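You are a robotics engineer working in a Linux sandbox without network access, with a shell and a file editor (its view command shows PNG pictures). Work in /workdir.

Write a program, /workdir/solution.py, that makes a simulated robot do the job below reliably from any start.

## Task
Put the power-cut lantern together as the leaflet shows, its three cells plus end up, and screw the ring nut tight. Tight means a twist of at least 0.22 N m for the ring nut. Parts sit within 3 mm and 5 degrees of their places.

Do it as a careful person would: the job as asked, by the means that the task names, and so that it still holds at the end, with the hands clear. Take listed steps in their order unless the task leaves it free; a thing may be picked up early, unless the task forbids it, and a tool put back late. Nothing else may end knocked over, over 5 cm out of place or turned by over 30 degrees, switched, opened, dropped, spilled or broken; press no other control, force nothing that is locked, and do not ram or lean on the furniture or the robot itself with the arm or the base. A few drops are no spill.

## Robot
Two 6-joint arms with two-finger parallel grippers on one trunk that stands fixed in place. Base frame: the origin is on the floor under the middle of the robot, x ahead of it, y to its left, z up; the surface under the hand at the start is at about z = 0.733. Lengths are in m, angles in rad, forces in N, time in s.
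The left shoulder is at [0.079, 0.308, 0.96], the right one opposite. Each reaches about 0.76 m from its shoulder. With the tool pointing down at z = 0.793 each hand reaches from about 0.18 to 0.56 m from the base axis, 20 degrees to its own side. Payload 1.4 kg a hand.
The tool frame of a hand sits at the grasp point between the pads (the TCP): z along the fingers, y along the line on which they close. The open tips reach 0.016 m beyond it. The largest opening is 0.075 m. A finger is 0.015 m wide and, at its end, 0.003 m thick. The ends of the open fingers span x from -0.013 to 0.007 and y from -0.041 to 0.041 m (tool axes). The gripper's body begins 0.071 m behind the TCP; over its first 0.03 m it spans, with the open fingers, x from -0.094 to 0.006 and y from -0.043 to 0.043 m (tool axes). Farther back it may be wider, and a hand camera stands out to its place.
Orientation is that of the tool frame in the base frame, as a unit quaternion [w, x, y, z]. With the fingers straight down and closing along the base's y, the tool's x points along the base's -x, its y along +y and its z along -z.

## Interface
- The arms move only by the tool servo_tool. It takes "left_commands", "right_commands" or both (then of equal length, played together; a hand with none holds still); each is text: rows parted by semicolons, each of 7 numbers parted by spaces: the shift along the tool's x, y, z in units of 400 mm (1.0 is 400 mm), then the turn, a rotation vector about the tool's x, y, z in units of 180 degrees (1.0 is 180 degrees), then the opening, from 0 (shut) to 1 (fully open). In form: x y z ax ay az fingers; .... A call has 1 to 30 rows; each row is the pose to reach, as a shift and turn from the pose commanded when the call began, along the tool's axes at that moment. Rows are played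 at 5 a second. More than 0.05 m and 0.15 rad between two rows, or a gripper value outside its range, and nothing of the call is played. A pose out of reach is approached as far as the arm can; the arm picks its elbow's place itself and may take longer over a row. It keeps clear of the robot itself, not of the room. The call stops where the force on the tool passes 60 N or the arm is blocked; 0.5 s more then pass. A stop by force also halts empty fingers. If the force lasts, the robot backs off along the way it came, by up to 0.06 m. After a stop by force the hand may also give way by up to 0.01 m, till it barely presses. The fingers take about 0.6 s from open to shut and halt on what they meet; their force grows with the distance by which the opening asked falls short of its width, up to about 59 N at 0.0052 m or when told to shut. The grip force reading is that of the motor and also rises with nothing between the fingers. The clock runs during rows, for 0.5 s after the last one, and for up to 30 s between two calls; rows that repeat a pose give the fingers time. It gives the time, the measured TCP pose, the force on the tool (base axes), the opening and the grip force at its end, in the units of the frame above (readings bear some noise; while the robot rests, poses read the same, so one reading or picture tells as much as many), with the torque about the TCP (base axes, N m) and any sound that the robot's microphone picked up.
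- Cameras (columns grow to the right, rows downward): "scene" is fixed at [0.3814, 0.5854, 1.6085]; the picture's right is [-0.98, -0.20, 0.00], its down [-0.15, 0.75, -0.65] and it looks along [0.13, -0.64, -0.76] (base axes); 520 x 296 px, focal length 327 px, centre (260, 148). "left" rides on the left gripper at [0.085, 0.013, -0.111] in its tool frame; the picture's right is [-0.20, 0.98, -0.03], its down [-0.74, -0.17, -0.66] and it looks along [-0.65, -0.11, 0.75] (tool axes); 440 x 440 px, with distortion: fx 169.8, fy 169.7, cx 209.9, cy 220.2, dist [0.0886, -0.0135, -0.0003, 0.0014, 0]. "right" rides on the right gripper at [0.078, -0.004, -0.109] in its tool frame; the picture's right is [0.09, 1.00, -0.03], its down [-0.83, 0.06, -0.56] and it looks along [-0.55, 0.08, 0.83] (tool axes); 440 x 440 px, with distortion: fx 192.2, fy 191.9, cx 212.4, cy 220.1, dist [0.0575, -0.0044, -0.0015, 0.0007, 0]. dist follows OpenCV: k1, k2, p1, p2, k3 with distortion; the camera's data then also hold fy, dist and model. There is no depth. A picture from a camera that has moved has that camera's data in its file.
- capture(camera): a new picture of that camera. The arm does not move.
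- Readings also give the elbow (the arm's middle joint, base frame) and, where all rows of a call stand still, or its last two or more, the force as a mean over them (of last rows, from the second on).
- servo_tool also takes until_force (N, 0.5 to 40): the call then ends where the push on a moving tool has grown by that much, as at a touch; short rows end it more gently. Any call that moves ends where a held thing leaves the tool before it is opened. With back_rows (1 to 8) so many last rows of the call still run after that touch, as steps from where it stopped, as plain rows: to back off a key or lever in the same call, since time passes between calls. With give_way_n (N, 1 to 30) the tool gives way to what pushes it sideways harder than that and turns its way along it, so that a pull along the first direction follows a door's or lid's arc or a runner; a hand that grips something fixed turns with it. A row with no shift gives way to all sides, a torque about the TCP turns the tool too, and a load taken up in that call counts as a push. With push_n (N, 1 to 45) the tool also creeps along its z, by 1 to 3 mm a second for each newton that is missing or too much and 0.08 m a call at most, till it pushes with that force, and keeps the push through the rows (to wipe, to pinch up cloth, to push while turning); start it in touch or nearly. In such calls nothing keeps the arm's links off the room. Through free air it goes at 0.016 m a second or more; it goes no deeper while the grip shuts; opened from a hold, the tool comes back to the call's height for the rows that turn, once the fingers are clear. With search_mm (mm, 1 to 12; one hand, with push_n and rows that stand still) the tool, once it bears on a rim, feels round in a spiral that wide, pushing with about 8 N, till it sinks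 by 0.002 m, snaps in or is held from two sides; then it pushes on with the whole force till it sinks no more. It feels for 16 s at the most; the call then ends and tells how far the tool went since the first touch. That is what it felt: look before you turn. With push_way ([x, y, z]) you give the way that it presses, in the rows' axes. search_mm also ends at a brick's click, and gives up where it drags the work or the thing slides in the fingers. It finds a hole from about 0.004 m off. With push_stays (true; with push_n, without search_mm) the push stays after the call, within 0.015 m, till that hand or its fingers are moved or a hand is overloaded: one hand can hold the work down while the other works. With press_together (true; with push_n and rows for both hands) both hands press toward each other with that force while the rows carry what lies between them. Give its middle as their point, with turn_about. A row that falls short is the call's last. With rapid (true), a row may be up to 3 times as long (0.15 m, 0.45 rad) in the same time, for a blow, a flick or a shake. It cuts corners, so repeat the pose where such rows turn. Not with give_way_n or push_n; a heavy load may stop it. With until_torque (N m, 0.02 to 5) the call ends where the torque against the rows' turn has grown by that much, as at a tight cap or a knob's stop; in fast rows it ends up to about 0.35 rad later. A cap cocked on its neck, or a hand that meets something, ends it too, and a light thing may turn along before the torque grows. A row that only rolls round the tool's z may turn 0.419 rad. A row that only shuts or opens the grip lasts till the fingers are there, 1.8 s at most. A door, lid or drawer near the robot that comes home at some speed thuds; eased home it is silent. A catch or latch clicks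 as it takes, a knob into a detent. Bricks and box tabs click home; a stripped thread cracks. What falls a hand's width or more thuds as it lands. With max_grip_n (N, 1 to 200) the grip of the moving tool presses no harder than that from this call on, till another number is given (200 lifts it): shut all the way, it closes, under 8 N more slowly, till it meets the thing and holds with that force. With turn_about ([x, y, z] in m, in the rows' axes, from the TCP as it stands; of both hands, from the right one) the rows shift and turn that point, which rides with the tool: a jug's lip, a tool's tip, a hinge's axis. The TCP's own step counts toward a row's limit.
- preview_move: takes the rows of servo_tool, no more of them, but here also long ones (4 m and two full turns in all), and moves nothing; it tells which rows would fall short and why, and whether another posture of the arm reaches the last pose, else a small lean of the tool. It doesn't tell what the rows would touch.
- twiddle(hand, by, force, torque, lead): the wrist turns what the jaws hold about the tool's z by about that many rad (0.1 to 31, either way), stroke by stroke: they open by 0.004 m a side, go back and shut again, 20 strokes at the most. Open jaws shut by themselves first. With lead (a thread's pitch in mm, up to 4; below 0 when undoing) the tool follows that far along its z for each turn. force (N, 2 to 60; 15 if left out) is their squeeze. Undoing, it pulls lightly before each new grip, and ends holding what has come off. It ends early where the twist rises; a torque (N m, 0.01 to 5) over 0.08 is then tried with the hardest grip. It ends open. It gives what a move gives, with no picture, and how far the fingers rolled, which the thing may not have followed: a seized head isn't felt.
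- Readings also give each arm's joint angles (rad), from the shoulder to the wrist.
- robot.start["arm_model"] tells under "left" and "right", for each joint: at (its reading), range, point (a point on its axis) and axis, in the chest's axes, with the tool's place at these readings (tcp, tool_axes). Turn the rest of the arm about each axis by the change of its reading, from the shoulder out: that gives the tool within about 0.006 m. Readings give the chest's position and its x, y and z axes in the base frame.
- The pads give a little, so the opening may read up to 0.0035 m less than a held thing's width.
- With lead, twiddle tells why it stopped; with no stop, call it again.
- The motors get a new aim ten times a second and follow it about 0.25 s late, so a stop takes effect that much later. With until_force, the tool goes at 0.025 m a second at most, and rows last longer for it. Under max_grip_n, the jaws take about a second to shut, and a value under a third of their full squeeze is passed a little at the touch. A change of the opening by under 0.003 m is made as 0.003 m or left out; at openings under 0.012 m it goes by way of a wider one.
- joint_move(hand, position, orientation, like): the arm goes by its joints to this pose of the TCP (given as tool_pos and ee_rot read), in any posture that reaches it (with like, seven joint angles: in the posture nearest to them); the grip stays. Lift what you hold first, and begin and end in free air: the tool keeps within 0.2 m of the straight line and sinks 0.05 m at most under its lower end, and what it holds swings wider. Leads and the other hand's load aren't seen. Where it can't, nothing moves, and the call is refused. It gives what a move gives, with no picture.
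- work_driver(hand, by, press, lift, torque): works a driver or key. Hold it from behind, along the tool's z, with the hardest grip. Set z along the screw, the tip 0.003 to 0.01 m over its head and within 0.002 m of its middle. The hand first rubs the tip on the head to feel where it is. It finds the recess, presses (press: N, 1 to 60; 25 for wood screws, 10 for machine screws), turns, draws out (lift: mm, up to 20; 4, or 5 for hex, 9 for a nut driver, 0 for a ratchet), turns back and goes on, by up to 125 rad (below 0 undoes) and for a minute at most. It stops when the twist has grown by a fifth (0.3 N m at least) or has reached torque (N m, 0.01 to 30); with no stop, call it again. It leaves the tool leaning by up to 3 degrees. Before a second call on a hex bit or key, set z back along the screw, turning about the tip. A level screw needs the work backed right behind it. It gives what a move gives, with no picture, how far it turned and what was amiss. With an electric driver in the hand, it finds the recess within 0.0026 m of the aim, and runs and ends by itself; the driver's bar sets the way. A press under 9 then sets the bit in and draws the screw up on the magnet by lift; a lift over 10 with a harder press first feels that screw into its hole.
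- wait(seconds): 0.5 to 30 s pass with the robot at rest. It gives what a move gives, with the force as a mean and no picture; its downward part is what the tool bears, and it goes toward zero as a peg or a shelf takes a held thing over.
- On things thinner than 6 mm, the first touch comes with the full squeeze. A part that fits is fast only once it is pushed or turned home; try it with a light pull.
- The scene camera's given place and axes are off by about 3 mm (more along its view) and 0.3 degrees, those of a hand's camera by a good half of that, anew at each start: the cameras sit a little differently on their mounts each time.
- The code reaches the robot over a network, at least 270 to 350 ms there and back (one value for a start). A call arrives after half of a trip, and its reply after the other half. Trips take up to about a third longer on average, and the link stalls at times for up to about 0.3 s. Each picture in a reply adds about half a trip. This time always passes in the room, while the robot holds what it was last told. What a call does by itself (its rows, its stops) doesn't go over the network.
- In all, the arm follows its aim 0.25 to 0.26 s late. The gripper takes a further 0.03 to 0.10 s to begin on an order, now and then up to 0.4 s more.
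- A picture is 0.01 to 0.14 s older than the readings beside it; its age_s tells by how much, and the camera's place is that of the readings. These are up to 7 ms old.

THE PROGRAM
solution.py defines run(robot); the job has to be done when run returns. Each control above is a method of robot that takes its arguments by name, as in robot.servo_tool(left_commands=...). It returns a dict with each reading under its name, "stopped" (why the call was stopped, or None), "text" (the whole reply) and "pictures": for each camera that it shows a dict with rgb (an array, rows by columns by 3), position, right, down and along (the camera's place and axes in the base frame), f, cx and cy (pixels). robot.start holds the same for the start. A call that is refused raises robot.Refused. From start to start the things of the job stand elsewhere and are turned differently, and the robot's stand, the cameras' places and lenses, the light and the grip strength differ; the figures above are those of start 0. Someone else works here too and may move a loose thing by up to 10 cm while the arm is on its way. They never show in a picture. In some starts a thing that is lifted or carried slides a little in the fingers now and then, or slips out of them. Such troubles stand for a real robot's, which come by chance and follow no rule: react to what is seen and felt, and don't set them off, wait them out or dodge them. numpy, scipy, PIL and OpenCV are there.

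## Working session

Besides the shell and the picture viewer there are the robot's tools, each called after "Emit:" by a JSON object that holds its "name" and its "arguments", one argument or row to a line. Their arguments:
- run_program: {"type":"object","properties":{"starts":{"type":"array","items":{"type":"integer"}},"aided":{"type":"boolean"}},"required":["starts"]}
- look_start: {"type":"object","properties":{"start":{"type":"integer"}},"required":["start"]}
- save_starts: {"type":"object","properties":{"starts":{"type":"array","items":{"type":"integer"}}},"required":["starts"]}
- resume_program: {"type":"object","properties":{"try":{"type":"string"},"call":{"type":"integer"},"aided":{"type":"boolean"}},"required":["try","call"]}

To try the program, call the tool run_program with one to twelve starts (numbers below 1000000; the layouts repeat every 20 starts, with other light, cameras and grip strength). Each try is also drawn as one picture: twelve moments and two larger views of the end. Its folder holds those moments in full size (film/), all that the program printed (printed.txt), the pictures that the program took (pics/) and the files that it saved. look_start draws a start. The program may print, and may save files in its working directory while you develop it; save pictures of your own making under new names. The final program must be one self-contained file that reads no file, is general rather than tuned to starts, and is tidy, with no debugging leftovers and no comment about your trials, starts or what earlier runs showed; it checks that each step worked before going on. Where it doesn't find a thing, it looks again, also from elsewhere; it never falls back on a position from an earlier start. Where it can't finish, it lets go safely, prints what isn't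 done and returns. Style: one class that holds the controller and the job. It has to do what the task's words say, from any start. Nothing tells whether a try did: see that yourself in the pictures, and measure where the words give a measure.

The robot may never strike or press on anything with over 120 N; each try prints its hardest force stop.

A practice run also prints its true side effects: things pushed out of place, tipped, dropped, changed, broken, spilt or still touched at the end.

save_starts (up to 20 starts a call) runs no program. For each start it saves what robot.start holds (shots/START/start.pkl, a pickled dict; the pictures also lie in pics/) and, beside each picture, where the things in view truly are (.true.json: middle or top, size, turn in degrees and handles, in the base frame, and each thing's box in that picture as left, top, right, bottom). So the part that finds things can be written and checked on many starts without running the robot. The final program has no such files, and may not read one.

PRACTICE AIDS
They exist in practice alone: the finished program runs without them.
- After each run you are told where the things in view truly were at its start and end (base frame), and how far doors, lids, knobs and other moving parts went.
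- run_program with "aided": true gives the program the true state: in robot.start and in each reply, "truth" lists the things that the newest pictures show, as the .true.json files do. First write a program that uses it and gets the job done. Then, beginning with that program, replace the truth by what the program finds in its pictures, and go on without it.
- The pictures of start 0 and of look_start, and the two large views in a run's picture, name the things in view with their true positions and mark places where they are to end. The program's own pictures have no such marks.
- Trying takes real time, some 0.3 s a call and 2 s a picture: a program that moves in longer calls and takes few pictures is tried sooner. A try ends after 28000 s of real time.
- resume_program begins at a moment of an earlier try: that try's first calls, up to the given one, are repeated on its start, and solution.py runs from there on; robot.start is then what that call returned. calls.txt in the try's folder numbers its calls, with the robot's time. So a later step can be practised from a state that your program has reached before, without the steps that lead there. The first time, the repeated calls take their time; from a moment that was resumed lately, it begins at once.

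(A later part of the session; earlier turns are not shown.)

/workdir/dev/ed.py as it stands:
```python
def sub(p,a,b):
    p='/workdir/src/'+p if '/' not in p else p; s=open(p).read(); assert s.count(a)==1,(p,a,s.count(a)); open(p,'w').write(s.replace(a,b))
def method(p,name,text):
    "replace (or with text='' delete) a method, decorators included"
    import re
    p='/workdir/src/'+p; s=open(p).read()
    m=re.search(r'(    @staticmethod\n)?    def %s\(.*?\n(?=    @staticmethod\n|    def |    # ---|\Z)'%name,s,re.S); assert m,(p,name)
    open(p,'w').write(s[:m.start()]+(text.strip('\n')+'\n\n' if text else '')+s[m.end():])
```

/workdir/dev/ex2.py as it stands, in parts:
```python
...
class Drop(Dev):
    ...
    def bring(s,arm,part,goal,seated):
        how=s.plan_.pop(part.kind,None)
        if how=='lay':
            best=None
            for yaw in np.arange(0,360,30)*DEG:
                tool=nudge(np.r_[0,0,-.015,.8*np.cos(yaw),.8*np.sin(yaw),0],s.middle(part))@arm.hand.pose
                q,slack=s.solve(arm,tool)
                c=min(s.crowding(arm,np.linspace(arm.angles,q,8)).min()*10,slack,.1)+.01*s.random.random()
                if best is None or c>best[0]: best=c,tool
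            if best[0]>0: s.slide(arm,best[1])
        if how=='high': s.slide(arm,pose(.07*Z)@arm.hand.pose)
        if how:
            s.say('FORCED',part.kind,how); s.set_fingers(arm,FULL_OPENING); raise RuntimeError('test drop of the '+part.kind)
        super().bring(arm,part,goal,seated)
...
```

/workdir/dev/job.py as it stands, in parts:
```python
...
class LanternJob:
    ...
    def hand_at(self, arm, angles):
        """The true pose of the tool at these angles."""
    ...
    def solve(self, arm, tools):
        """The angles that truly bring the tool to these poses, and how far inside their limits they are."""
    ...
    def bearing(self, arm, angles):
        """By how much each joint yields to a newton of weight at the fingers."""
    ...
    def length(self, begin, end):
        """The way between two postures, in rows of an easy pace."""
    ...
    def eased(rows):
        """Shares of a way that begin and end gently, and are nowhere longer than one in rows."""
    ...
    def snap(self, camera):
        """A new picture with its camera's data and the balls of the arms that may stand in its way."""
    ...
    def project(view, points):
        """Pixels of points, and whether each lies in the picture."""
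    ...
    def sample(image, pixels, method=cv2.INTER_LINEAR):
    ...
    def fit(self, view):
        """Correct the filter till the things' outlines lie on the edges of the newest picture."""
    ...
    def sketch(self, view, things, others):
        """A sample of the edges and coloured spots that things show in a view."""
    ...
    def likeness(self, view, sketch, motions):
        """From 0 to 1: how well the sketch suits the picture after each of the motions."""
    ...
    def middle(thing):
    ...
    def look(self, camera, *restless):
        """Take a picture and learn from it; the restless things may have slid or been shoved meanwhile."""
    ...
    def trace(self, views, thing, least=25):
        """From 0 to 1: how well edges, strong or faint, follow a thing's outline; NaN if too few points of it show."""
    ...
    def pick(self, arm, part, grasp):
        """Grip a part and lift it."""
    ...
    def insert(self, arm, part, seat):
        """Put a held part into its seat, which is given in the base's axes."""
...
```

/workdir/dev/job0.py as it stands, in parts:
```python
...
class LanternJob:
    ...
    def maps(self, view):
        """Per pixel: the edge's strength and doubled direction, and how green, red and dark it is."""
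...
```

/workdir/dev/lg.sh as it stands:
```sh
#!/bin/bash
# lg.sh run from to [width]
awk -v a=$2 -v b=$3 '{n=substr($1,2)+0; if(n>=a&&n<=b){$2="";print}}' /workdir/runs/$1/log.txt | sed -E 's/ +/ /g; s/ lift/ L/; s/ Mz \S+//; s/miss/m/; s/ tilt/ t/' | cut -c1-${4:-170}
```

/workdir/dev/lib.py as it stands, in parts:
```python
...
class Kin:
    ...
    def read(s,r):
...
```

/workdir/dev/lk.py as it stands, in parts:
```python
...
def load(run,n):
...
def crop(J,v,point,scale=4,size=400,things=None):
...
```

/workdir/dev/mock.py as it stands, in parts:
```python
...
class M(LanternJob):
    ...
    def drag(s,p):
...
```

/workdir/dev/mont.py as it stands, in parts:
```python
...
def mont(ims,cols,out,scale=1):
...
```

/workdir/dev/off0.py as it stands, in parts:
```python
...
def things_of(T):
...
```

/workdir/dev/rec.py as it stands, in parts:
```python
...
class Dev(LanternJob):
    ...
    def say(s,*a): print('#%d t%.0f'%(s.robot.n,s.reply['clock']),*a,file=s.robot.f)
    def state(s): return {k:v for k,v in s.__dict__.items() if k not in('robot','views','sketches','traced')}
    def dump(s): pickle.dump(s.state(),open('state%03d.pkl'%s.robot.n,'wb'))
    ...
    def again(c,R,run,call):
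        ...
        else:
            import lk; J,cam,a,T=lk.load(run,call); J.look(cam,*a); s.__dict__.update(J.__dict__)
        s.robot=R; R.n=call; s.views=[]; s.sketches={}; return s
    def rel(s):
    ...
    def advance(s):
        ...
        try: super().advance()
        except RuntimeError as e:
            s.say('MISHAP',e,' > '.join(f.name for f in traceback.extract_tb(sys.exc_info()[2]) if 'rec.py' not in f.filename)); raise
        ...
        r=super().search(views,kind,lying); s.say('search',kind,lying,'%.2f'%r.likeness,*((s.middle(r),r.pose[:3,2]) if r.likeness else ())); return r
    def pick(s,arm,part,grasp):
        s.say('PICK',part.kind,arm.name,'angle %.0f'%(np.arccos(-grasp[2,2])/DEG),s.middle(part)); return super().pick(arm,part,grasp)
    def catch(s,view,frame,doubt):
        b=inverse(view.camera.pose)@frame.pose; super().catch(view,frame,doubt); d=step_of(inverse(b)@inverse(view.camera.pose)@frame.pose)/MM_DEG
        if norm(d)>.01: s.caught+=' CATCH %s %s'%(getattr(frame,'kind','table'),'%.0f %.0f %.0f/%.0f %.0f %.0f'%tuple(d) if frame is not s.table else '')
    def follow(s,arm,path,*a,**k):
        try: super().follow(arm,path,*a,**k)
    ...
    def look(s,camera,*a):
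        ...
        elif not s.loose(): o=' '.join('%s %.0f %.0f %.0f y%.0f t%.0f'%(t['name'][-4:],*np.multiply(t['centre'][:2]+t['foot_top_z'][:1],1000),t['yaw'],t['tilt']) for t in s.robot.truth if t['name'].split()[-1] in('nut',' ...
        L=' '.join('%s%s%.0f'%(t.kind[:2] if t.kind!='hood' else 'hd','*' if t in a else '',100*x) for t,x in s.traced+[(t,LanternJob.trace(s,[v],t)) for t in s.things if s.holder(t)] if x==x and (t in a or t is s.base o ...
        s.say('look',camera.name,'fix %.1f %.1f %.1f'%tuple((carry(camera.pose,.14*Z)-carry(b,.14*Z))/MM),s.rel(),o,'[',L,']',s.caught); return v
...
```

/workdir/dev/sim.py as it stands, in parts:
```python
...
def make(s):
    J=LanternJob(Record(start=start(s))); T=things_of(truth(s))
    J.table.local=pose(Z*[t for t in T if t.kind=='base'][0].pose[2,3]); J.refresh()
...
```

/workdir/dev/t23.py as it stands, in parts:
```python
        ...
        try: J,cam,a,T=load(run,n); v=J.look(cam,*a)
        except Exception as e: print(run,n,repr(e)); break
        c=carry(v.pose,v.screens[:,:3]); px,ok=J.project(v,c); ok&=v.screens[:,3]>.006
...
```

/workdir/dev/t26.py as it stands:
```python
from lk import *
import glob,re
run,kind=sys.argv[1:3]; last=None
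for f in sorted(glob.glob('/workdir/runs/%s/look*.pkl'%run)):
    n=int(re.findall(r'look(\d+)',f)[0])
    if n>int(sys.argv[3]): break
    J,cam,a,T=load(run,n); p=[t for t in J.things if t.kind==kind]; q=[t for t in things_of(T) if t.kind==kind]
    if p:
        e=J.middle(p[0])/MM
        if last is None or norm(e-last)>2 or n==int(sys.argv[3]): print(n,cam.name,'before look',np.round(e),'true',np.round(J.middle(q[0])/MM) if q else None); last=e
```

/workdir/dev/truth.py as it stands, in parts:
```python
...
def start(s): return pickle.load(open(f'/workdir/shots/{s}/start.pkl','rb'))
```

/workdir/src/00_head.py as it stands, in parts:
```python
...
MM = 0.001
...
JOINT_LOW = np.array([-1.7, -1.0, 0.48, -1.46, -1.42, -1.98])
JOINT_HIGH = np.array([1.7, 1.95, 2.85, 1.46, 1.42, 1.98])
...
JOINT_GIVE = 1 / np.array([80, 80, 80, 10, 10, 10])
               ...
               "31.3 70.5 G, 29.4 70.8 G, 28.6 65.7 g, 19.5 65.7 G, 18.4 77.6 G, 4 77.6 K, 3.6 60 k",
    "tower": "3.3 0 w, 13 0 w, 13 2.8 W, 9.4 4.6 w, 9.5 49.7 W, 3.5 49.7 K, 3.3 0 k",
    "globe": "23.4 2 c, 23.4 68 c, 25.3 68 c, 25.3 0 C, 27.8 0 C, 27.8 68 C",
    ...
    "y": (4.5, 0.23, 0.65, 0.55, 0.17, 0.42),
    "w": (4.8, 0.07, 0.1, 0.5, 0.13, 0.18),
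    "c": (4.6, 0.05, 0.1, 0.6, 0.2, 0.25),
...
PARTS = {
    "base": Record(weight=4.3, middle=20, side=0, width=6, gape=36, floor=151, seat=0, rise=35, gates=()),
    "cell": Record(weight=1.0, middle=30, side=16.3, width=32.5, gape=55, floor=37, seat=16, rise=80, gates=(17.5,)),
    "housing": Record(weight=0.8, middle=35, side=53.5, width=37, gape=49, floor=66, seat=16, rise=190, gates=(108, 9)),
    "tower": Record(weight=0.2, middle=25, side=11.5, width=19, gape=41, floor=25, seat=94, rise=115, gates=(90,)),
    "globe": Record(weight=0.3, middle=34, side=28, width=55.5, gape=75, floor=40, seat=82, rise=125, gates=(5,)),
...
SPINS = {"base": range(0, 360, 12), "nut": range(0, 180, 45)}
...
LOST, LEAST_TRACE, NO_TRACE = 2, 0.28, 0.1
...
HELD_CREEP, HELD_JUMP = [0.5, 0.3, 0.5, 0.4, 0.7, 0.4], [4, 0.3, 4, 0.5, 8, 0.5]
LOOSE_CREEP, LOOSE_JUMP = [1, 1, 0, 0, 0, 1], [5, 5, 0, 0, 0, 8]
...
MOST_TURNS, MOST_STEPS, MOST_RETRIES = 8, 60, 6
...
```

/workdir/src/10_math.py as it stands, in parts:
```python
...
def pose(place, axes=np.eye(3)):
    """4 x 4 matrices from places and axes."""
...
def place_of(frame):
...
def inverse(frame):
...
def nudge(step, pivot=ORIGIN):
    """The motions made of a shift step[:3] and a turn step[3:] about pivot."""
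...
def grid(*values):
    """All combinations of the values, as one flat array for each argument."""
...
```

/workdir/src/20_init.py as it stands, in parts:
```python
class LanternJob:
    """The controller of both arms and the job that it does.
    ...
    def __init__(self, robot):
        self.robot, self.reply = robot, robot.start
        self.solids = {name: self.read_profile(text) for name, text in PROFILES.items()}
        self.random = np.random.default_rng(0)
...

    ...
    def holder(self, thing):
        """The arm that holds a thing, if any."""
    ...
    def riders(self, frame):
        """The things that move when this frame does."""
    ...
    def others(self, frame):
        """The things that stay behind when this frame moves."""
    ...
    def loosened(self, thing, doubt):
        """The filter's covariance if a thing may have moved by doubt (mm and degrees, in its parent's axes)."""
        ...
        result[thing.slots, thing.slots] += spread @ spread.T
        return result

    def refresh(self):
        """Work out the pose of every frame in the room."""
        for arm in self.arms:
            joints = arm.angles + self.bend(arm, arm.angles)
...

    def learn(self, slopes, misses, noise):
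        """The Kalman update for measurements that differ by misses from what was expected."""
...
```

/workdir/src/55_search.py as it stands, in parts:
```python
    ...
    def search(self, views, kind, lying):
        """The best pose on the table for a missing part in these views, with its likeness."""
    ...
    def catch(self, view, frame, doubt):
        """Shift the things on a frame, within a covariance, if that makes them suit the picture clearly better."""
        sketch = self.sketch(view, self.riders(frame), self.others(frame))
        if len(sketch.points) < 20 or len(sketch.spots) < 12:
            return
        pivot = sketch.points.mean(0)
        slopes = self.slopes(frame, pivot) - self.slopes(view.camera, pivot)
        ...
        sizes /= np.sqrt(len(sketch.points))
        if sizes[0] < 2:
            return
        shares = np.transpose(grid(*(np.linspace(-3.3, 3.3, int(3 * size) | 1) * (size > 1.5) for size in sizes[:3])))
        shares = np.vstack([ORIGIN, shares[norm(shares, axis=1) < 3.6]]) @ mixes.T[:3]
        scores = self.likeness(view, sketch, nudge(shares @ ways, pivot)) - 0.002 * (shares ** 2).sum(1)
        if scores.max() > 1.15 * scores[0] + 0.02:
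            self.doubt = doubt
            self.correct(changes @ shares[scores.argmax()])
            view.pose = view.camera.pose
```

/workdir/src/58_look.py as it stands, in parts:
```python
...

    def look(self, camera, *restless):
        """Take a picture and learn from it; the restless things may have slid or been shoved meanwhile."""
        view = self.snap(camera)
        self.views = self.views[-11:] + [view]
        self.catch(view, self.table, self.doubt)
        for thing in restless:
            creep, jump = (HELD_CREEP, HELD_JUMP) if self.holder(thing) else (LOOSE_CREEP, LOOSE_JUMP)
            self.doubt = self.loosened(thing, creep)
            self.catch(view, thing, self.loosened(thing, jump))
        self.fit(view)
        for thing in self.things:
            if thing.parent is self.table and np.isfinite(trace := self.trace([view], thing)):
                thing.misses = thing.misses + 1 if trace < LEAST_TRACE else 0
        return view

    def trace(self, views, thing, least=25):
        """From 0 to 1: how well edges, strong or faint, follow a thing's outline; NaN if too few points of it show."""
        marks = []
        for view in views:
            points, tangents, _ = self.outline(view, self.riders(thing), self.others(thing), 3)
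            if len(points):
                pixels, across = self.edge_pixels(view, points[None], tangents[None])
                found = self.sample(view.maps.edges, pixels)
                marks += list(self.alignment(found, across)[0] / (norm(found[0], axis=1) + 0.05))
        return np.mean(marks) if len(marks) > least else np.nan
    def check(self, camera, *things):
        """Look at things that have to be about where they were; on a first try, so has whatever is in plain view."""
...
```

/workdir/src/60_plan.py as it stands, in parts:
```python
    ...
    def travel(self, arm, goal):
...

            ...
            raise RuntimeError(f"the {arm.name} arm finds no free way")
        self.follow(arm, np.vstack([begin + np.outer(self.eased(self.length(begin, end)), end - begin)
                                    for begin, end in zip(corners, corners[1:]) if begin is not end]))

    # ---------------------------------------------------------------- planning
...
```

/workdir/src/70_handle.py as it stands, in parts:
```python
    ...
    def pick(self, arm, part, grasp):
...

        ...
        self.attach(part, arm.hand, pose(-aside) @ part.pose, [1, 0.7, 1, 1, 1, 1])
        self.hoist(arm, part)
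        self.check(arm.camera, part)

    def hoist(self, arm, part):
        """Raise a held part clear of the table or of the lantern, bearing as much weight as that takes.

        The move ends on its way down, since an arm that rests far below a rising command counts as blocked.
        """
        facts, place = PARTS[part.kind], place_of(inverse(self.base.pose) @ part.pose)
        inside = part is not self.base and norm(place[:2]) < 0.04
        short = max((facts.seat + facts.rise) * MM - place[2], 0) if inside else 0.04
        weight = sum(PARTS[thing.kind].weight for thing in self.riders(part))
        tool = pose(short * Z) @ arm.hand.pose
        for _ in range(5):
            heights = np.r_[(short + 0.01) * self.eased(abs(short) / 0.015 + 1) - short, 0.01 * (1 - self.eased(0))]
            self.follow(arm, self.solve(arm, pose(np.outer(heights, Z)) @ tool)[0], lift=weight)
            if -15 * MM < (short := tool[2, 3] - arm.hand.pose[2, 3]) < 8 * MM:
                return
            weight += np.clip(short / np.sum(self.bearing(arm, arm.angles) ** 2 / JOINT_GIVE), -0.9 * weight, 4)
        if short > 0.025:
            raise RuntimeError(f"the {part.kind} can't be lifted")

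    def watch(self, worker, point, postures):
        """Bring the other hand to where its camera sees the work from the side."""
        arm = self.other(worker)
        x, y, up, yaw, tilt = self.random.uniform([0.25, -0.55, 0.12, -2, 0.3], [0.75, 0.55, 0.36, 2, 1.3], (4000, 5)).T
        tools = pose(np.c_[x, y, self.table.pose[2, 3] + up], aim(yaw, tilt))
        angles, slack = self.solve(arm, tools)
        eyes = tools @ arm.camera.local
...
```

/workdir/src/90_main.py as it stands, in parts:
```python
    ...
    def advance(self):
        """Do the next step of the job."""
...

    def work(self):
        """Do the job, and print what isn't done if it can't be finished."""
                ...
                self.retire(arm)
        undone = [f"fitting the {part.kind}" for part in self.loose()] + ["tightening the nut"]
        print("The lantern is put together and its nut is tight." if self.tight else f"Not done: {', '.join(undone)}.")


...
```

```bash
cd /workdir; sed -i 's/w=p.pose; super().drag(p); a=min(s.arms,key=lambda a:norm(a.origin-w\[:3,3\])); s.attach(\(.*\)); s.o+=. drag./w=p.pose; a=min(s.arms,key=lambda a:norm(a.origin-w[:3,3])); s.survey=lambda:s.attach(\1); super().drag(p); s.o+=" drag"/' dev/mock.py; grep -n "drag" dev/mock.py | cut -c1-80; dev/lg.sh 033_start7 226 340 135 | grep -v -E "STEP|look_about|park|look (left|right|scene) fix[^*]*$|False"; cd dev; python3 t26.py 033_start7 tower 340
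```

```text
25:    def drag(s,p):
26:        w=p.pose; a=min(s.arms,key=lambda a:norm(a.origin-w[:3,3])); s.survey
#226 search tower True 0.34 [0.6772 0.2105 0.7416] [ 0.2178 -0.976 0. ]
#226 DRAG tower
#228 grip 0.0
#229 l travel drag m -2.1 0.1 -4.1 L 0.00 w 0.0 Fz -2
#230 look left fix -0.6 0.2 0.2 [ to*67 ]
#231 l slide settle m 0.7 -0.8 -1.7 L 0.00 w 0.0 Fz 1
#232 l slide drag m -8.5 -0.1 -21.4 L -5.00 w 0.0 Fz 4
#233 l slide drag m -12.0 4.7 -16.5 L -5.00 w 0.0 Fz -0
#234 l slide drag m 1.4 1.6 0.8 L 0.00 w 0.0 Fz -2
#234 SURVEY [] ['tower']
#243 search tower True 0.31 [0.6023 0.2197 0.7414] [ 0.4043 -0.9146 0. ]
#247 search tower True 0.33 [0.6023 0.2195 0.7414] [ 0.4015 -0.9158 0. ]
#247 PICK tower left angle 120 [0.6023 0.2195 0.7414]
#249 l travel pick m -0.1 0.9 -0.6 L 0.00 w 41.3 Fz 1
#250 look left fix 0.7 -0.9 -1.0 [ ba77 to*47 ]
#251 l slide pick m 1.2 0.1 0.1 L 0.00 w 41.3 Fz 1
#252 look left fix -0.5 0.4 0.2 [ ba81 to*18 ] CATCH tower -1 -15 10/-1 0 0
#252 MISHAP the tower isn't where it was advance > pick > check
#254 l slide recover m -5.8 -0.5 -7.6 L 0.00 w 53.4 Fz -3
#255 SURVEY [('tower', 2)] []
#264 search tower True 0.31 [0.6021 0.218 0.7413] [ 0.3899 -0.9209 0. ]
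#268 search tower True 0.34 [0.602 0.2183 0.7413] [ 0.3862 -0.9224 0. ]
#268 PICK tower left angle 120 [0.602 0.2183 0.7413]
#270 l travel pick m 1.2 0.2 -0.4 L 0.00 w 40.6 Fz 1
#271 look left fix 0.9 -0.6 -0.9 [ ba80 to*52 ]
#272 l slide pick m 5.2 0.3 1.9 L 0.00 w 40.6 Fz 1
#273 look left fix -0.7 0.2 1.1 [ ba78 to*62 ]
#274 l slide settle m 3.8 -0.8 7.8 L 0.00 w 40.6 Fz 1
#275 l slide settle m -2.0 -0.8 -3.0 L 0.00 w 40.6 Fz 2
#276 l slide settle m 0.5 -1.1 1.7 L 0.00 w 40.6 Fz -2
#277 l slide settle m 0.9 1.1 1.6 L 0.00 w 40.6 Fz -0
#278 grip 17.0
#279 l hoist pick m -1.3 0.7 -2.0 L 0.20 w 17.0 Fz 2
#280 look left fix -0.7 -0.7 0.1 [ ba63 to*16 ] CATCH tower -18 2 6/1 21 0
#280 PUT tower left [0.395 0.38 0.7413] [1. 0. 0.]
#280 MISHAP the tower can't be put down as it is held advance > put_down > bring
#281 grip 17.0
#282 l hoist recover m -1.2 0.2 -1.4 L 0.20 w 17.0 Fz -1
#283 PUT tower left [ 0.44 -0.14 0.7298] [0. 0. 1.]
#283 MISHAP the tower can't be put down as it is held advance > put_down > bring
#284 grip 17.0
#285 l hoist recover m -0.3 0.3 -2.3 L 0.20 w 17.0 Fz -0
#286 PUT tower left [ 0.44 -0.14 0.7298] [0. 0. 1.]
#286 MISHAP the tower can't be put down as it is held advance > put_down > bring
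#287 grip 17.0
#288 l hoist recover m -27.4 3.0 -48.6 L 0.20 w 17.0 Fz 0
#289 l hoist recover m -25.5 2.8 -40.6 L 4.20 w 17.0 Fz 0
#290 l hoist recover m -19.4 2.3 -29.3 L 8.20 w 17.0 Fz 2
#291 l hoist recover m -15.8 -0.3 -19.0 L 12.20 w 17.0 Fz 2
#292 l hoist recover m -13.8 -2.1 -15.7 L 16.20 w 17.0 Fz 0
#293 PUT tower left [0.66 0.14 0.7298] [0. 0. 1.]
#293 MISHAP the tower can't be put down as it is held advance > put_down > bring
#294 grip 17.0
#295 l hoist recover m -14.6 9.2 -45.7 L 0.20 w 17.0 Fz -1
#296 l hoist recover m -13.6 -2.4 -37.4 L 4.20 w 17.0 Fz 1
#297 l hoist recover m -15.3 -2.3 -30.0 L 8.20 w 17.0 Fz -1
#298 l hoist recover m -11.4 -1.5 -21.0 L 12.20 w 17.0 Fz -0
#299 heard: thud / stopped in row 7 (left hand): the held thing left the tool; the commanded pose is now the measured one
#301 l hoist recover m -11.1 -0.3 21.5 L 0.00 w 0.0 Fz 1
#302 PUT tower left [ 0.58 -0.1 0.7298] [0. 0. 1.]
#303 l hoist bring m 12.1 -1.2 -47.6 L 0.20 w 0.0 Fz -1
#304 l hoist bring m 18.5 -2.2 -33.4 L 4.20 w 0.0 Fz 2
#305 l hoist bring m 17.6 -5.2 -27.2 L 8.20 w 0.0 Fz 1
#306 l hoist bring m 13.5 -6.5 -16.7 L 12.20 w 0.0 Fz 1
#307 l hoist bring m 14.5 -6.0 -11.5 L 16.20 w 0.0 Fz -1
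#307 MISHAP the tower can't be put down as it is held advance > put_down > bring
#308 grip 0.0
#309 SURVEY [] ['tower']
#318 search tower True 0.28 [0.5332 0.2211 0.7412] [ 0.8373 -0.5467 0. ]
#320 search tower True 0.29 [0.5313 0.2216 0.7412] [-0.7336 0.6796 0. ]
#320 PICK tower left angle 70 [0.5313 0.2216 0.7412]
#322 l travel pick m 38.6 -7.8 47.1 L 16.20 w 40.6 Fz 2
#323 look left fix 0.7 -0.5 -0.5 [ ba84 to*75 ]
#324 l slide pick m 44.7 -11.4 44.8 L 16.20 w 40.6 Fz 2
#325 look left fix -0.9 0.1 -0.4 [ ba82 to*79 ]
#326 l slide settle m 26.3 -6.5 13.5 L 16.20 w 40.7 Fz 4
#327 l slide settle m -1.2 -0.9 -4.4 L 16.20 w 40.5 Fz 4
#328 l slide settle m 28.4 -1.6 68.5 L 16.20 w 40.6 Fz -1
#329 l slide settle m 49.4 -11.8 51.7 L 16.20 w 40.6 Fz 2
#330 grip 0.0
#330 MISHAP the grip on the tower reads 0 mm advance > pick
#332 l slide recover m 0.5 0.6 -1.6 L 0.00 w 12.0 Fz -3
230 left before look [677. 211. 742.] true [671. 205. 741.]
250 left before look [602. 220. 741.] true [596. 214. 741.]
252 left before look [601. 221. 741.] true [596. 214. 741.]
257 left before look [588. 206. 741.] true [596. 214. 741.]
271 left before look [602. 218. 741.] true [596. 214. 741.]
273 left before look [601. 220. 741.] true [596. 214. 741.]
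280 left before look [600. 220. 779.] true [595. 215. 779.]
323 left before look [531. 222. 741.] true [528. 216. 741.]
```

```bash
cd /workdir/dev; python3 - <<'E'
from lk import *
ims=[]
for run,n in [('033_start7',250),('033_start7',252),('033_start7',280),('033_start7',323),('032_start0',225)]:
    J,cam,a,T=load(run,n); v=J.look(cam); p=a[0]; ims.append(crop(J,v,J.middle(p),3,320))
    s=J.sketch(v,[p],J.others(p)); t=J.sample(v.maps.tints,J.project(v,s.spots)[0][None])[0]
    print(n,'trace %.2f like %.2f'%(J.trace([v],p),J.likeness(v,s,np.eye(4)[None])[0]),np.percentile(t,[15,50,85],0).T.ravel())
mont(ims,5,'/tmp/a.png')
E
```

```text
250 trace 0.47 like 0.22 [ 4.13  4.59  4.91 -0.07 -0.04  0.01 -0.09 -0.04  0.09]
252 trace 0.67 like 0.14 [ 4.15  4.33  4.51 -0.08 -0.06 -0.02 -0.15 -0.12  0.  ]
280 trace 0.73 like 0.17 [ 3.76  4.28  4.55 -0.09 -0.07 -0.04 -0.13 -0.09 -0.02]
323 trace 0.75 like 0.46 [ 4.27  4.72  4.89 -0.04 -0.02  0.03 -0.08 -0.04  0.09]
225 trace 0.71 like 0.50 [ 4.18  4.38  4.69 -0.01  0.01  0.02 -0.01  0.02  0.13]
```

View /tmp/a.png

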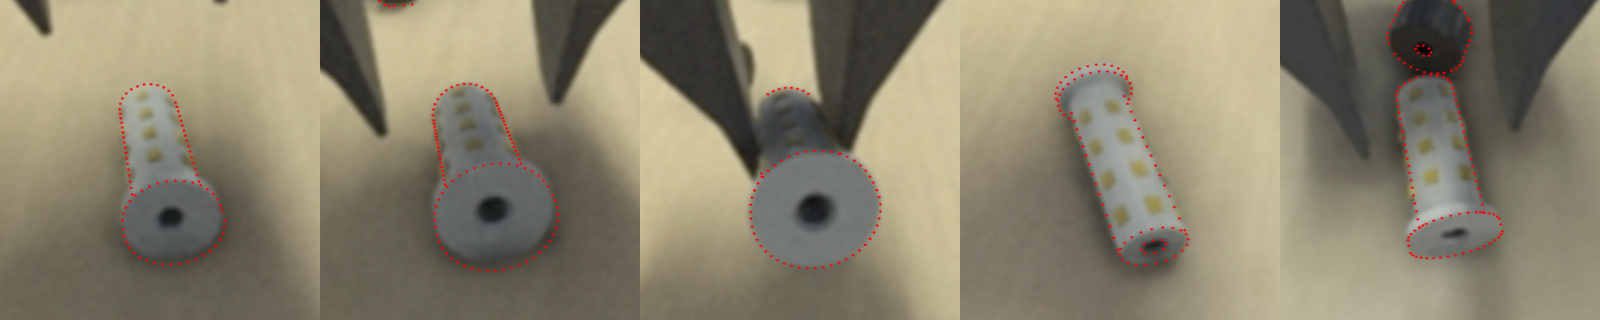

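```bash
cd /workdir/dev; (python3 t25.py 030_start{14,20,22,25,28,34} 032_start{41,43,51,7} > /tmp/before.txt); python3 - <<'E'
from ed import *
sub('00_head.py','"w": (4.8, 0.07, 0.1, 0.5, 0.13, 0.18)','"w": (4.65, 0.02, 0.03, 0.6, 0.16, 0.24)')
sub('00_head.py','"tower": "3.3 0 w,','"tower": "3.3 0 W,')
sub('20_init.py','''    def learn(self''','''    def belief(self, merit=0):
        """All that the filter holds, to come back to."""
        return Record(doubt=self.doubt.copy(), poses=[frame.local for frame in self.frames],
                      offsets=[arm.offsets for arm in self.arms], merit=merit)

    def adopt(self, belief):
        self.doubt = belief.doubt
        for frame, local in zip(self.frames, belief.poses):
            frame.local = local
        for arm, offsets in zip(self.arms, belief.offsets):
            arm.offsets = offsets
        self.refresh()

    def learn(self''')
sub('55_search.py','''        if len(sketch.points) < 20 or len(sketch.spots) < 12:
            return
''','''        if len(sketch.points) < 20 or len(sketch.spots) < 12:
            return False
''')
sub('55_search.py','''        if sizes[0] < 2:
            return
''','''        if sizes[0] < 2:
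            return False
''')
sub('55_search.py','''        if scores.max() > 1.15 * scores[0] + 0.02:
''','''        if better := scores.max() > 1.15 * scores[0] + 0.02:
''')
sub('55_search.py','''            view.pose = view.camera.pose
''','''            view.pose = view.camera.pose
        return better
''')
method('58_look.py','look','''
    def look(self, camera, *restless):
        """Take a picture and learn from it; the restless things may have slid or been shoved meanwhile."""
        view = self.snap(camera)
        self.views = self.views[-11:] + [view]
        self.catch(view, self.table, self.doubt)
        for thing in restless:
            self.doubt = self.loosened(thing, HELD_CREEP if self.holder(thing) else LOOSE_CREEP)
        guesses, fits = [self.belief()], []
        for thing in restless:
            if self.catch(view, thing, self.loosened(thing, HELD_JUMP if self.holder(thing) else LOOSE_JUMP)):
                guesses.append(self.belief())
        for guess in guesses:
            self.adopt(guess)
            view.pose = camera.pose
            self.fit(view)
            fits.append(self.belief(np.nansum([self.trace([view], thing) for thing in restless])))
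        self.adopt(max(fits, key=lambda fit: fit.merit))
        view.pose = camera.pose
        for thing in self.things:
            if thing.parent is self.table and np.isfinite(trace := self.trace([view], thing)):
                thing.misses = thing.misses + 1 if trace < LEAST_TRACE else 0
        return view
''')
sub('70_handle.py','''        self.hoist(arm, part)
        self.check(arm.camera, part)

''','''        self.hoist(arm, part)

''')
method('70_handle.py','hoist','''
    def hoist(self, arm, part):
        """Raise a held part clear of the table or of the lantern, bearing as much weight as that takes.

        The move ends on its way down, since an arm that rests far below a rising command counts as blocked.
        """
        facts, place = PARTS[part.kind], place_of(inverse(self.base.pose) @ part.pose)
        if part is not self.base and norm(place[:2]) < 0.04:
            short = max((facts.seat + facts.rise) * MM - place[2], 0)
        else:
            short = max(0.04 + facts.side * MM * norm(part.pose[:2, 2]) - place_of(part.pose - self.table.pose)[2], 0)
        weight = sum(PARTS[thing.kind].weight for thing in self.riders(part))
        tool = pose(short * Z) @ arm.hand.pose
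        for _ in range(5):
            heights = np.r_[(short + 0.01) * self.eased(abs(short) / 0.015 + 1) - short, 0.01 * (1 - self.eased(0))]
            path = self.solve(arm, pose(np.outer(heights, Z)) @ tool)[0]
            self.follow(arm, path, lift=weight)
            short = place_of(self.hand_at(arm, path[-1].clip(JOINT_LOW, JOINT_HIGH)) - arm.hand.pose)[2]
            if -15 * MM < short < 8 * MM:
                break
            weight += np.clip(short / np.sum(self.bearing(arm, arm.angles) ** 2 / JOINT_GIVE), -0.9 * weight, 4)
        if short > 0.025:
            raise RuntimeError(f"the {part.kind} can't be lifted")
        self.check(arm.camera, part)
''')
sub('60_plan.py','''        self.follow(arm, np.vstack([begin + np.outer(self.eased(self.length(begin, end)), end - begin)
                                    for begin, end in zip(corners, corners[1:]) if begin is not end]))
''','''        path = np.vstack([begin + np.outer(self.eased(self.length(begin, end)), end - begin)
                          for begin, end in zip(corners, corners[1:]) if begin is not end])
        self.follow(arm, path, lift=arm.lift if self.load(arm) else 0)
''')
sub('20_init.py','''        self.robot, self.reply = robot, robot.start
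''','''        self.robot, self.reply, self.mishaps = robot, robot.start, (RuntimeError, ValueError, robot.Refused)
''')
s=open('/workdir/src/90_main.py').read(); i=s.index('    def work(self)'); j=s.index('        undone =')
open('/workdir/src/90_main.py','w').write(s[:i]+'''    def with_each_arm(self, action):
        """Do something with one arm after the other, and once more where it goes wrong."""
        for arm in self.arms:
            for _ in range(2):
                with suppress(*self.mishaps):
                    action(arm)
                    break

    def work(self):
        """Do the job, and print what isn't done if it can't be finished."""
        for _ in range(MOST_STEPS):
            try:
                self.advance()
                self.retries = 0
            except self.mishaps as mishap:
                print(f"A step went wrong: {mishap}.")
                self.retries += 1
                self.with_each_arm(self.recover)
            if self.tight or self.retries > MOST_RETRIES:
                break
        self.with_each_arm(self.retire)
'''+s[j:])
sub('/workdir/dev/rec.py',"if k not in('robot','views','sketches','traced')","if k not in('robot','views','sketches','traced','mishaps')")
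sub('/workdir/dev/rec.py',"s.robot=R; R.n=call;","s.mishaps=(RuntimeError,ValueError,R.Refused); s.robot=R; R.n=call;")
sub('/workdir/dev/rec.py',"except RuntimeError as e:","except Exception as e:")
sub('/workdir/dev/rec.py',"for t,x in s.traced+[(t,LanternJob.trace(s,[v],t)) for t in s.things if s.holder(t)] if","for t,x in {id(t):(t,x) for t,x in s.traced+[(t,LanternJob.trace(s,[v],t)) for t in s.things if s.holder(t)]}.values() if")
sub('/workdir/dev/rec.py',"b=inverse(view.camera.pose)@frame.pose; super().catch(view,frame,doubt);","b=inverse(view.camera.pose)@frame.pose; r=super().catch(view,frame,doubt);")
sub('/workdir/dev/rec.py',"    def follow(s,arm","        return r\n    def belief(s,*a):\n        if a and len(s.caught)>14: s.caught+=' m%.2f'%a\n        return super().belief(*a)\n    def follow(s,arm")
sub('/workdir/dev/sim.py',"Record(start=start(s))","Record(start=start(s),Refused=OSError)")
E
./build.sh; python3 t25.py 030_start{14,20,22,25,28,34} 032_start{41,43,51,7} > /tmp/after.txt & 
cat > t32.py <<'E'
# looks in which a part was caught: error against the truth (relative to the other things), caught / chosen / not caught
import os; os.environ['OMP_NUM_THREADS']=os.environ['OPENBLAS_NUM_THREADS']='1'
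from lk import *
import glob,re,itertools
B=LanternJob.belief
for f in sorted(glob.glob('/workdir/runs/03[023]*/log.txt')):
    run=f.split('/')[3]
    for l in open(f):
        if m:=re.search('CATCH (cell|nut|hood|housing|tower|globe|base)',l):
            n=int(l.split()[0][1:]); E=[]
            for c in (1,0,-1):
                k=itertools.count(); M=[]; LanternJob.belief=lambda s,merit=0:(M.append(merit),B(s,merit+9*c*next(k)))[1]
                J,cam,a,T=load(run,n); p=[t for t in a if t.kind==m[1]][0]
                for t in J.things:
                    if t.kind not in SPINS: J.doubt[t.slots.stop-1]=J.doubt[:,t.slots.stop-1]=0
                J.look(cam,*a); T=things_of(T)
                if len(M)==2: break
                e=lambda p:min((J.middle(p)-J.middle(t) for t in T if t.kind==p.kind),key=norm,default=np.full(3,np.nan))
                E.append(norm(e(p)-np.nanmedian([e(t) for t in J.things if t is not p and t.parent is J.table]+[e(J.base)],0))/MM)
            if E: print(run[-2:],n,p.kind[:4],np.round(E,1),np.round(M[len(M)//2:],2))
E
python3 t32.py 2>&1 | grep -v -i warn; wait; paste <(cut -d'|' -f1,2 /tmp/before.txt) <(cut -d'|' -f2- /tmp/after.txt)
```

```text
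Still running in the background as job /tmp/bash_jobs.1000/baaba4c30dd5 (pid 10169).
```

```bash
cat /tmp/bash_jobs.1000/baaba4c30dd5/std*; ps aux | grep "python3 t" | cut -c1-120; cat /tmp/before.txt /tmp/after.txt
```

```text
14 40 cell [1.7 1.7 1.6] [0.85 0.85]
14 69 cell [1. 1. 1.] [0.82 0.82]
14 102 cell [1.1 1.1 1.1] [0.78 0.78]
14 131 hous [1.5 1.4 1.4] [0.74 0.74]
14 136 hous [1.4 1.4 1.4] [0.76 0.76]
14 177 base [0.7 0.7 0.7] [1.49 1.51]
14 202 glob [3.4 1.4 1.4] [0.58 0.58]
14 264 nut [17.2 17.2 17.2] [0.71 0.7 ]
20 43 cell [1.5 1.5 1.4] [0.79 0.79]
20 390 base [0. 0. 0.] [0.72 0.72]
22 132 hous [1.4 1.4 0.5] [0.75 0.75]
22 138 hous [3.7 3.7 3.7] [0.76 0.75]
23 42 cell [1. 1. 1.] [0.76 0.76]
23 51 cell [1.8 1.4 1.4] [0.83 0.78]
23 69 base [1.2 1.2 1.2] [0.8 0.8]
23 75 cell [3.7 3.7 3.6] [0.8 0.8]
23 79 cell [4.2 5.5 5.5] [0.84 0.84]
23 111 base [0.5 0.5 0.5] [1.61 1.6 ]
23 228 hood [2.4 2.5 2.5] [0.84 0.84]
23 263 nut [14.6 14.6 14.6] [0.61 0.59]
25 191 towe [0.4 0.4 0.4] [0.66 0.66]
25 202 base [1.5 0.8 0.8] [1.58 1.57]
25 380 base [0. 0. 0.] [0.78 0.78]
25 393 base [0. 0. 0.] [0.81 0.81]
28 48 base [1.2 1.3 1.3] [1.59 1.59]
28 84 cell [1.6 1.6 1.4] [0.75 0.77]
28 212 glob [6.2 2.3 2.3] [0.47 0.4 ]
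28 244 glob [3.3 3.3 4.8] [0.39 0.43]
28 327 base [0. 0. 0.] [0.67 0.72]
29 70 base [1.6 1.6 1.6] [1.67 1.67]
29 72 base [1.6 1.6 1.7] [0.75 0.75]
29 136 cell [4.7 3.7 3.7] [0.74 0.74]
29 140 cell [4.5 4.8 4.8] [0.88 0.88]
29 207 towe [3.3 3.3 3.1] [0.69 0.69]
29 209 base [1.1 1.4 1.4] [1.53 1.53]
29 244 base [1.3 1.8 1.8] [1.51 1.48]
t3 30 base [7.5 7.5 7.7] [0.86 0.87]
t3 84 cell [2.4 2.4 3.1] [0.82 0.86]
t3 163 hous [5.5 5.5 6.2] [0.81 0.84]
t3 168 hous [14.9 14.9 15.1] [0.15 0.91]
t3 173 hous [1.9 1.8 1.8] [0.92 0.92]
t3 206 towe [3.2 3.2 3.6] [0.73 0.73]
t3 263 hood [3.4 3.4 3.3] [0.83 0.83]
t3 302 nut [17.3 17.3 17.4] [0.82 0.82]
t3 313 nut [17.6 17.6 17.1] [0.68 0.69]
30 74 cell [1.2 1.2 1.1] [0.76 0.76]
30 76 cell [1. 1. 1.] [0.75 0.75]
30 147 cell [2.2 1.5 1.5] [0.82 0.81]
30 219 base [1. 1. 1.] [1.53 1.53]
30 308 nut [3.7 3.7 2. ] [0.64 0.66]
30 392 base [0. 0. 0.] [0.78 0.78]
31 85 cell [0.4 0.5 0.5] [0.85 0.85]
31 197 base [1.5 1.5 1. ] [1.43 1.44]
35 31 base [10.5 10.5 10.7] [0.83 0.84]
35 49 cell [2.2 2.6 2.6] [0.84 0.83]
35 69 cell [2.8 2.3 2.3] [0.85 0.85]
35 89 cell [2.8 2.6 2.6] [0.74 0.73]
35 198 towe [0.7 0.7 0.7] [0.69 0.69]
35 206 base [0.9 0.4 0.4] [1.53 1.53]
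t0 32 base [1.6 1.6 7.8] [0.79 0.85]
t0 205 towe [1.5 1.4 1.4] [0.68 0.68]
t0 253 base [0.7 0.1 0.1] [0.78 0.78]
t0 335 hood [0.6 0.6 0.6] [0.82 0.82]
10 24 base [0.3 0.3 0.4] [0.84 0.84]
10 29 base [1.  1.  1.1] [0.84 0.85]
13 29 base [3.  3.  3.2] [0.81 0.81]
13 94 cell [2.  2.  1.9] [0.78 0.78]
13 103 cell [1.7 1.7 2.2] [0.76 0.76]
13 125 cell [71.3 71.3 75.5] [-0.06  0.26]
13 178 cell [5.4 5.4 1.3] [0.59 0.87]
13 225 hous [2.9 4.4 4.4] [0.69 0.69]
13 231 hous [4.7 4.7 4.7] [0.66 0.66]
13 314 towe [2.1 3.1 3.1] [0.84 0.84]
13 317 base [0.3 0.3 0.5] [1.38 1.39]
13 465 base [0. 0. 0.] [0.61 0.64]
13 507 nut [7.3 7.3 7.3] [0.63 0.75]
t2 22 base [48.3 48.3 52.9] [-0.03  0.08]
t2 36 base [0.6 0.6 0.6] [0.87 0.87]
t2 118 cell [2.7 2.6 2.6] [0.76 0.76]
t2 125 base [1.2 1.1 1.1] [1.71 1.71]
t4 34 base [5.6 5.6 7.2] [0.82 0.84]
t4 45 cell [1.1 1.1 1.1] [0.84 0.84]
t4 169 base [1.9 1.9 1.4] [0.55 0.55]
t4 205 towe [2.6 3.5 3.5] [0.72 0.68]
t4 243 towe [3.3 3.3 5.2] [0.34 0.58]
t4 259 base [5.2 5.2 3. ] [0.68 0.73]
t4 280 base [0.6 0.6 0.5] [1.32 1.33]
t4 352 nut [62.1 62.1 68.2] [-0.02  0.09]
t4 379 nut [1.4 1.4 2.1] [1.17 1.24 1.24]
41 33 base [5.  5.1 5.1] [0.86 0.86]
41 54 base [1.1 1.  1. ] [0.73 0.72]
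41 76 cell [0.8 0.8 1. ] [0.87 0.88]
41 97 cell [0.6 0.6 0.7] [0.73 0.78]
41 241 hood [2.9 2.6 2.6] [0.84 0.84]
41 309 nut [18.8 18.5 18.5] [0.55 0.5 ]
41 319 nut [15.9 15.9 15.9] [0.71 0.71]
43 32 base [6.3 7.1 7.1] [0.8 0.8]
43 54 cell [1.2 1.2 1.8] [1.25 1.32 1.57]
43 79 cell [1.3 1.3 3.2] [1.08 1.61]
43 98 cell [1.  1.  0.8] [0.84 0.85]
43 149 hous [0.6 0.6 0.6] [0.74 0.74]
43 166 hous [0.6 0.6 0.6] [0.82 0.82]
43 180 hous [0.6 0.6 0.6] [0.75 0.75]
43 231 towe [1.  1.7 1.7] [0.7 0.7]
43 273 base [0.9 0.9 0.9] [1.63 1.66]
43 358 nut [14.9 14.9 10.4] [0.16 0.65]
t5 42 cell [0.4 0.3 0.3] [0.83 0.83]
t5 65 cell [0.8 0.7 0.7] [0.85 0.85]
t5 177 towe [3.7 3.7 1.9] [0.76 0.76]
51 30 base [3.  3.  2.9] [0.87 0.87]
51 52 base [1.  1.  1.1] [1.58 1.58]
51 129 hous [2.5 2.2 2.2] [0.8 0.8]
51 189 glob [100.3 100.3  79.5] [-0.1   0.19]
t6 34 base [1.3 1.1 1.1] [0.73 0.72]
t6 48 cell [0.9 0.9 0.5] [0.78 0.78]
t6 95 cell [3.2 3.2 5.4] [0.31 0.78]
t7 87 cell [1.  0.9 0.9] [0.86 0.86]
t8 216 hous [1.9 1.9 1.9] [0.74 0.75]
t8 240 towe [1.4 1.4 1.4] [0.62 0.62]
t8 433 base [0. 0. 0.] [0.69 0.71]
t7 252 towe [1.4 1.4 2.4] [0.69 0.7 ]
t7 280 towe [1.6 1.6 0.9] [0.71 0.76]
agent    10446  0.0  0.0   4320  2604 ?        S    01:42   0:00 grep python3 t
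030_start14 | tower 0.45 (0.18) 1 | globe 0.46 (0.21) 1 | nut 0.50 (0.17) 1 | base 0.42 (0.00) 0
030_start20 | tower 0.48 (0.20) 1 | globe 0.40 (0.24) 0 | nut 0.45 (0.16) 1 | base 0.36 (0.00) 0
030_start22 | tower 0.47 (0.20) 1 | globe 0.42 (0.25) 0 | nut 0.46 (0.12) 1 | base 0.44 (0.00) 0
030_start25 | tower 0.44 (0.21) 1 | globe 0.46 (0.27) 1 | nut 0.36 (0.21) 1 | base 0.35 (0.00) 1
030_start28 | tower 0.43 (0.15) 0 | globe 0.42 (0.27) 1 | nut 0.44 (0.21) 0 | base 0.45 (0.00) 0
030_start34 | tower 0.41 (0.41) 432 | globe 0.47 (0.20) 1 | nut 0.43 (0.20) 0 | base 0.37 (0.00) 1
032_start41 | tower 0.45 (0.16) 1 | globe 0.49 (0.24) 0 | nut 0.39 (0.17) 0 | base 0.41 (0.00) 2
032_start43 | tower 0.41 (0.19) 1 | globe 0.41 (0.25) 1 | nut 0.40 (0.13) 1 | base 0.44 (0.00) 1
032_start51 | tower 0.46 (0.19) 1 | globe 0.45 (0.22) 0 | nut 0.41 (0.16) 1 | base 0.45 (0.00) 1
032_start7 | tower 0.46 (0.19) 0 | globe 0.53 (0.26) 0 | nut 0.30 (0.30) 680 | base 0.47 (0.00) 0
030_start14 | tower 0.46 (0.18) 1 | globe 0.46 (0.21) 1 | nut 0.50 (0.17) 1 | base 0.42 (0.00) 0
030_start20 | tower 0.49 (0.20) 1 | globe 0.40 (0.24) 0 | nut 0.45 (0.16) 1 | base 0.36 (0.00) 0
030_start22 | tower 0.50 (0.20) 1 | globe 0.42 (0.25) 0 | nut 0.46 (0.12) 1 | base 0.44 (0.00) 0
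030_start25 | tower 0.45 (0.21) 1 | globe 0.46 (0.27) 1 | nut 0.36 (0.21) 1 | base 0.35 (0.00) 1
030_start28 | tower 0.43 (0.18) 0 | globe 0.42 (0.27) 1 | nut 0.44 (0.21) 0 | base 0.45 (0.00) 0
030_start34 | tower 0.43 (0.43) 432 | globe 0.47 (0.20) 1 | nut 0.43 (0.20) 0 | base 0.37 (0.00) 1
```

```bash
cd /workdir/dev; cp -r ../src ../old/src_033; python3 - <<'E'
from ed import *
sub('/workdir/dev/ex2.py','''        how=s.plan_.pop(part.kind,None)
''','''        how=s.plan_.get(part.kind)
        if how=='far': how='lay' if part.pose[0,3]>.565 else None
        if how: s.plan_.pop(part.kind)
''')
sub('/workdir/dev/ex2.py','''            for yaw in np.arange(0,360,30)*DEG:
                tool=nudge(np.r_[0,0,-.015,.8*np.cos(yaw),.8*np.sin(yaw),0]''','''            for yaw,a in zip(*grid(np.arange(0,360,30)*DEG,[.8,1,1.2])):
                tool=nudge(np.r_[0,0,-.015,a*np.cos(yaw),a*np.sin(yaw),0]''')
sub('/workdir/dev/ex2.py',"slack,.1)+.01*s.random.random()","slack,.05)*a+.005*s.random.random()")
sub('/workdir/dev/ex2.py','''def go(''','''    def pick(s,arm,part,grasp):
        if part.pose[2,2]<.5 and s.plan_.pop('drag'+part.kind,0):
            s.drag(part); raise RuntimeError('test drag of the '+part.kind)
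        super().pick(arm,part,grasp)
def go(''')
E
timeout 300 python3 mock.py 9 & timeout 300 python3 mock.py 7; wait
cat > ../solution.py <<'E'
import sys; sys.path.insert(0,'/workdir/dev')
from ex2 import go
P={63:'cell:far dragcell:1',68:'cell:far',69:'cell:far dragcell:1',70:'cell:far dragnut:1',67:'dragnut:1 globe:lay',64:'dragnut:1 tower:lay',
   52:'globe:lay',54:'tower:lay',55:'globe:lay',56:'tower:lay',57:'hood:lay',58:'housing:lay'}
def run(robot): go(robot,P,3300)
E
```

```text
7  put-base0(0.44 0.04) put-nut7(0.41 0.22) t571 screw 10 160 OK 340 calls 861 s sim, 49 s
9  put-base0(0.36 0.14) drag t562 screw 0 235 OK 318 calls 826 s sim, 98 s
```

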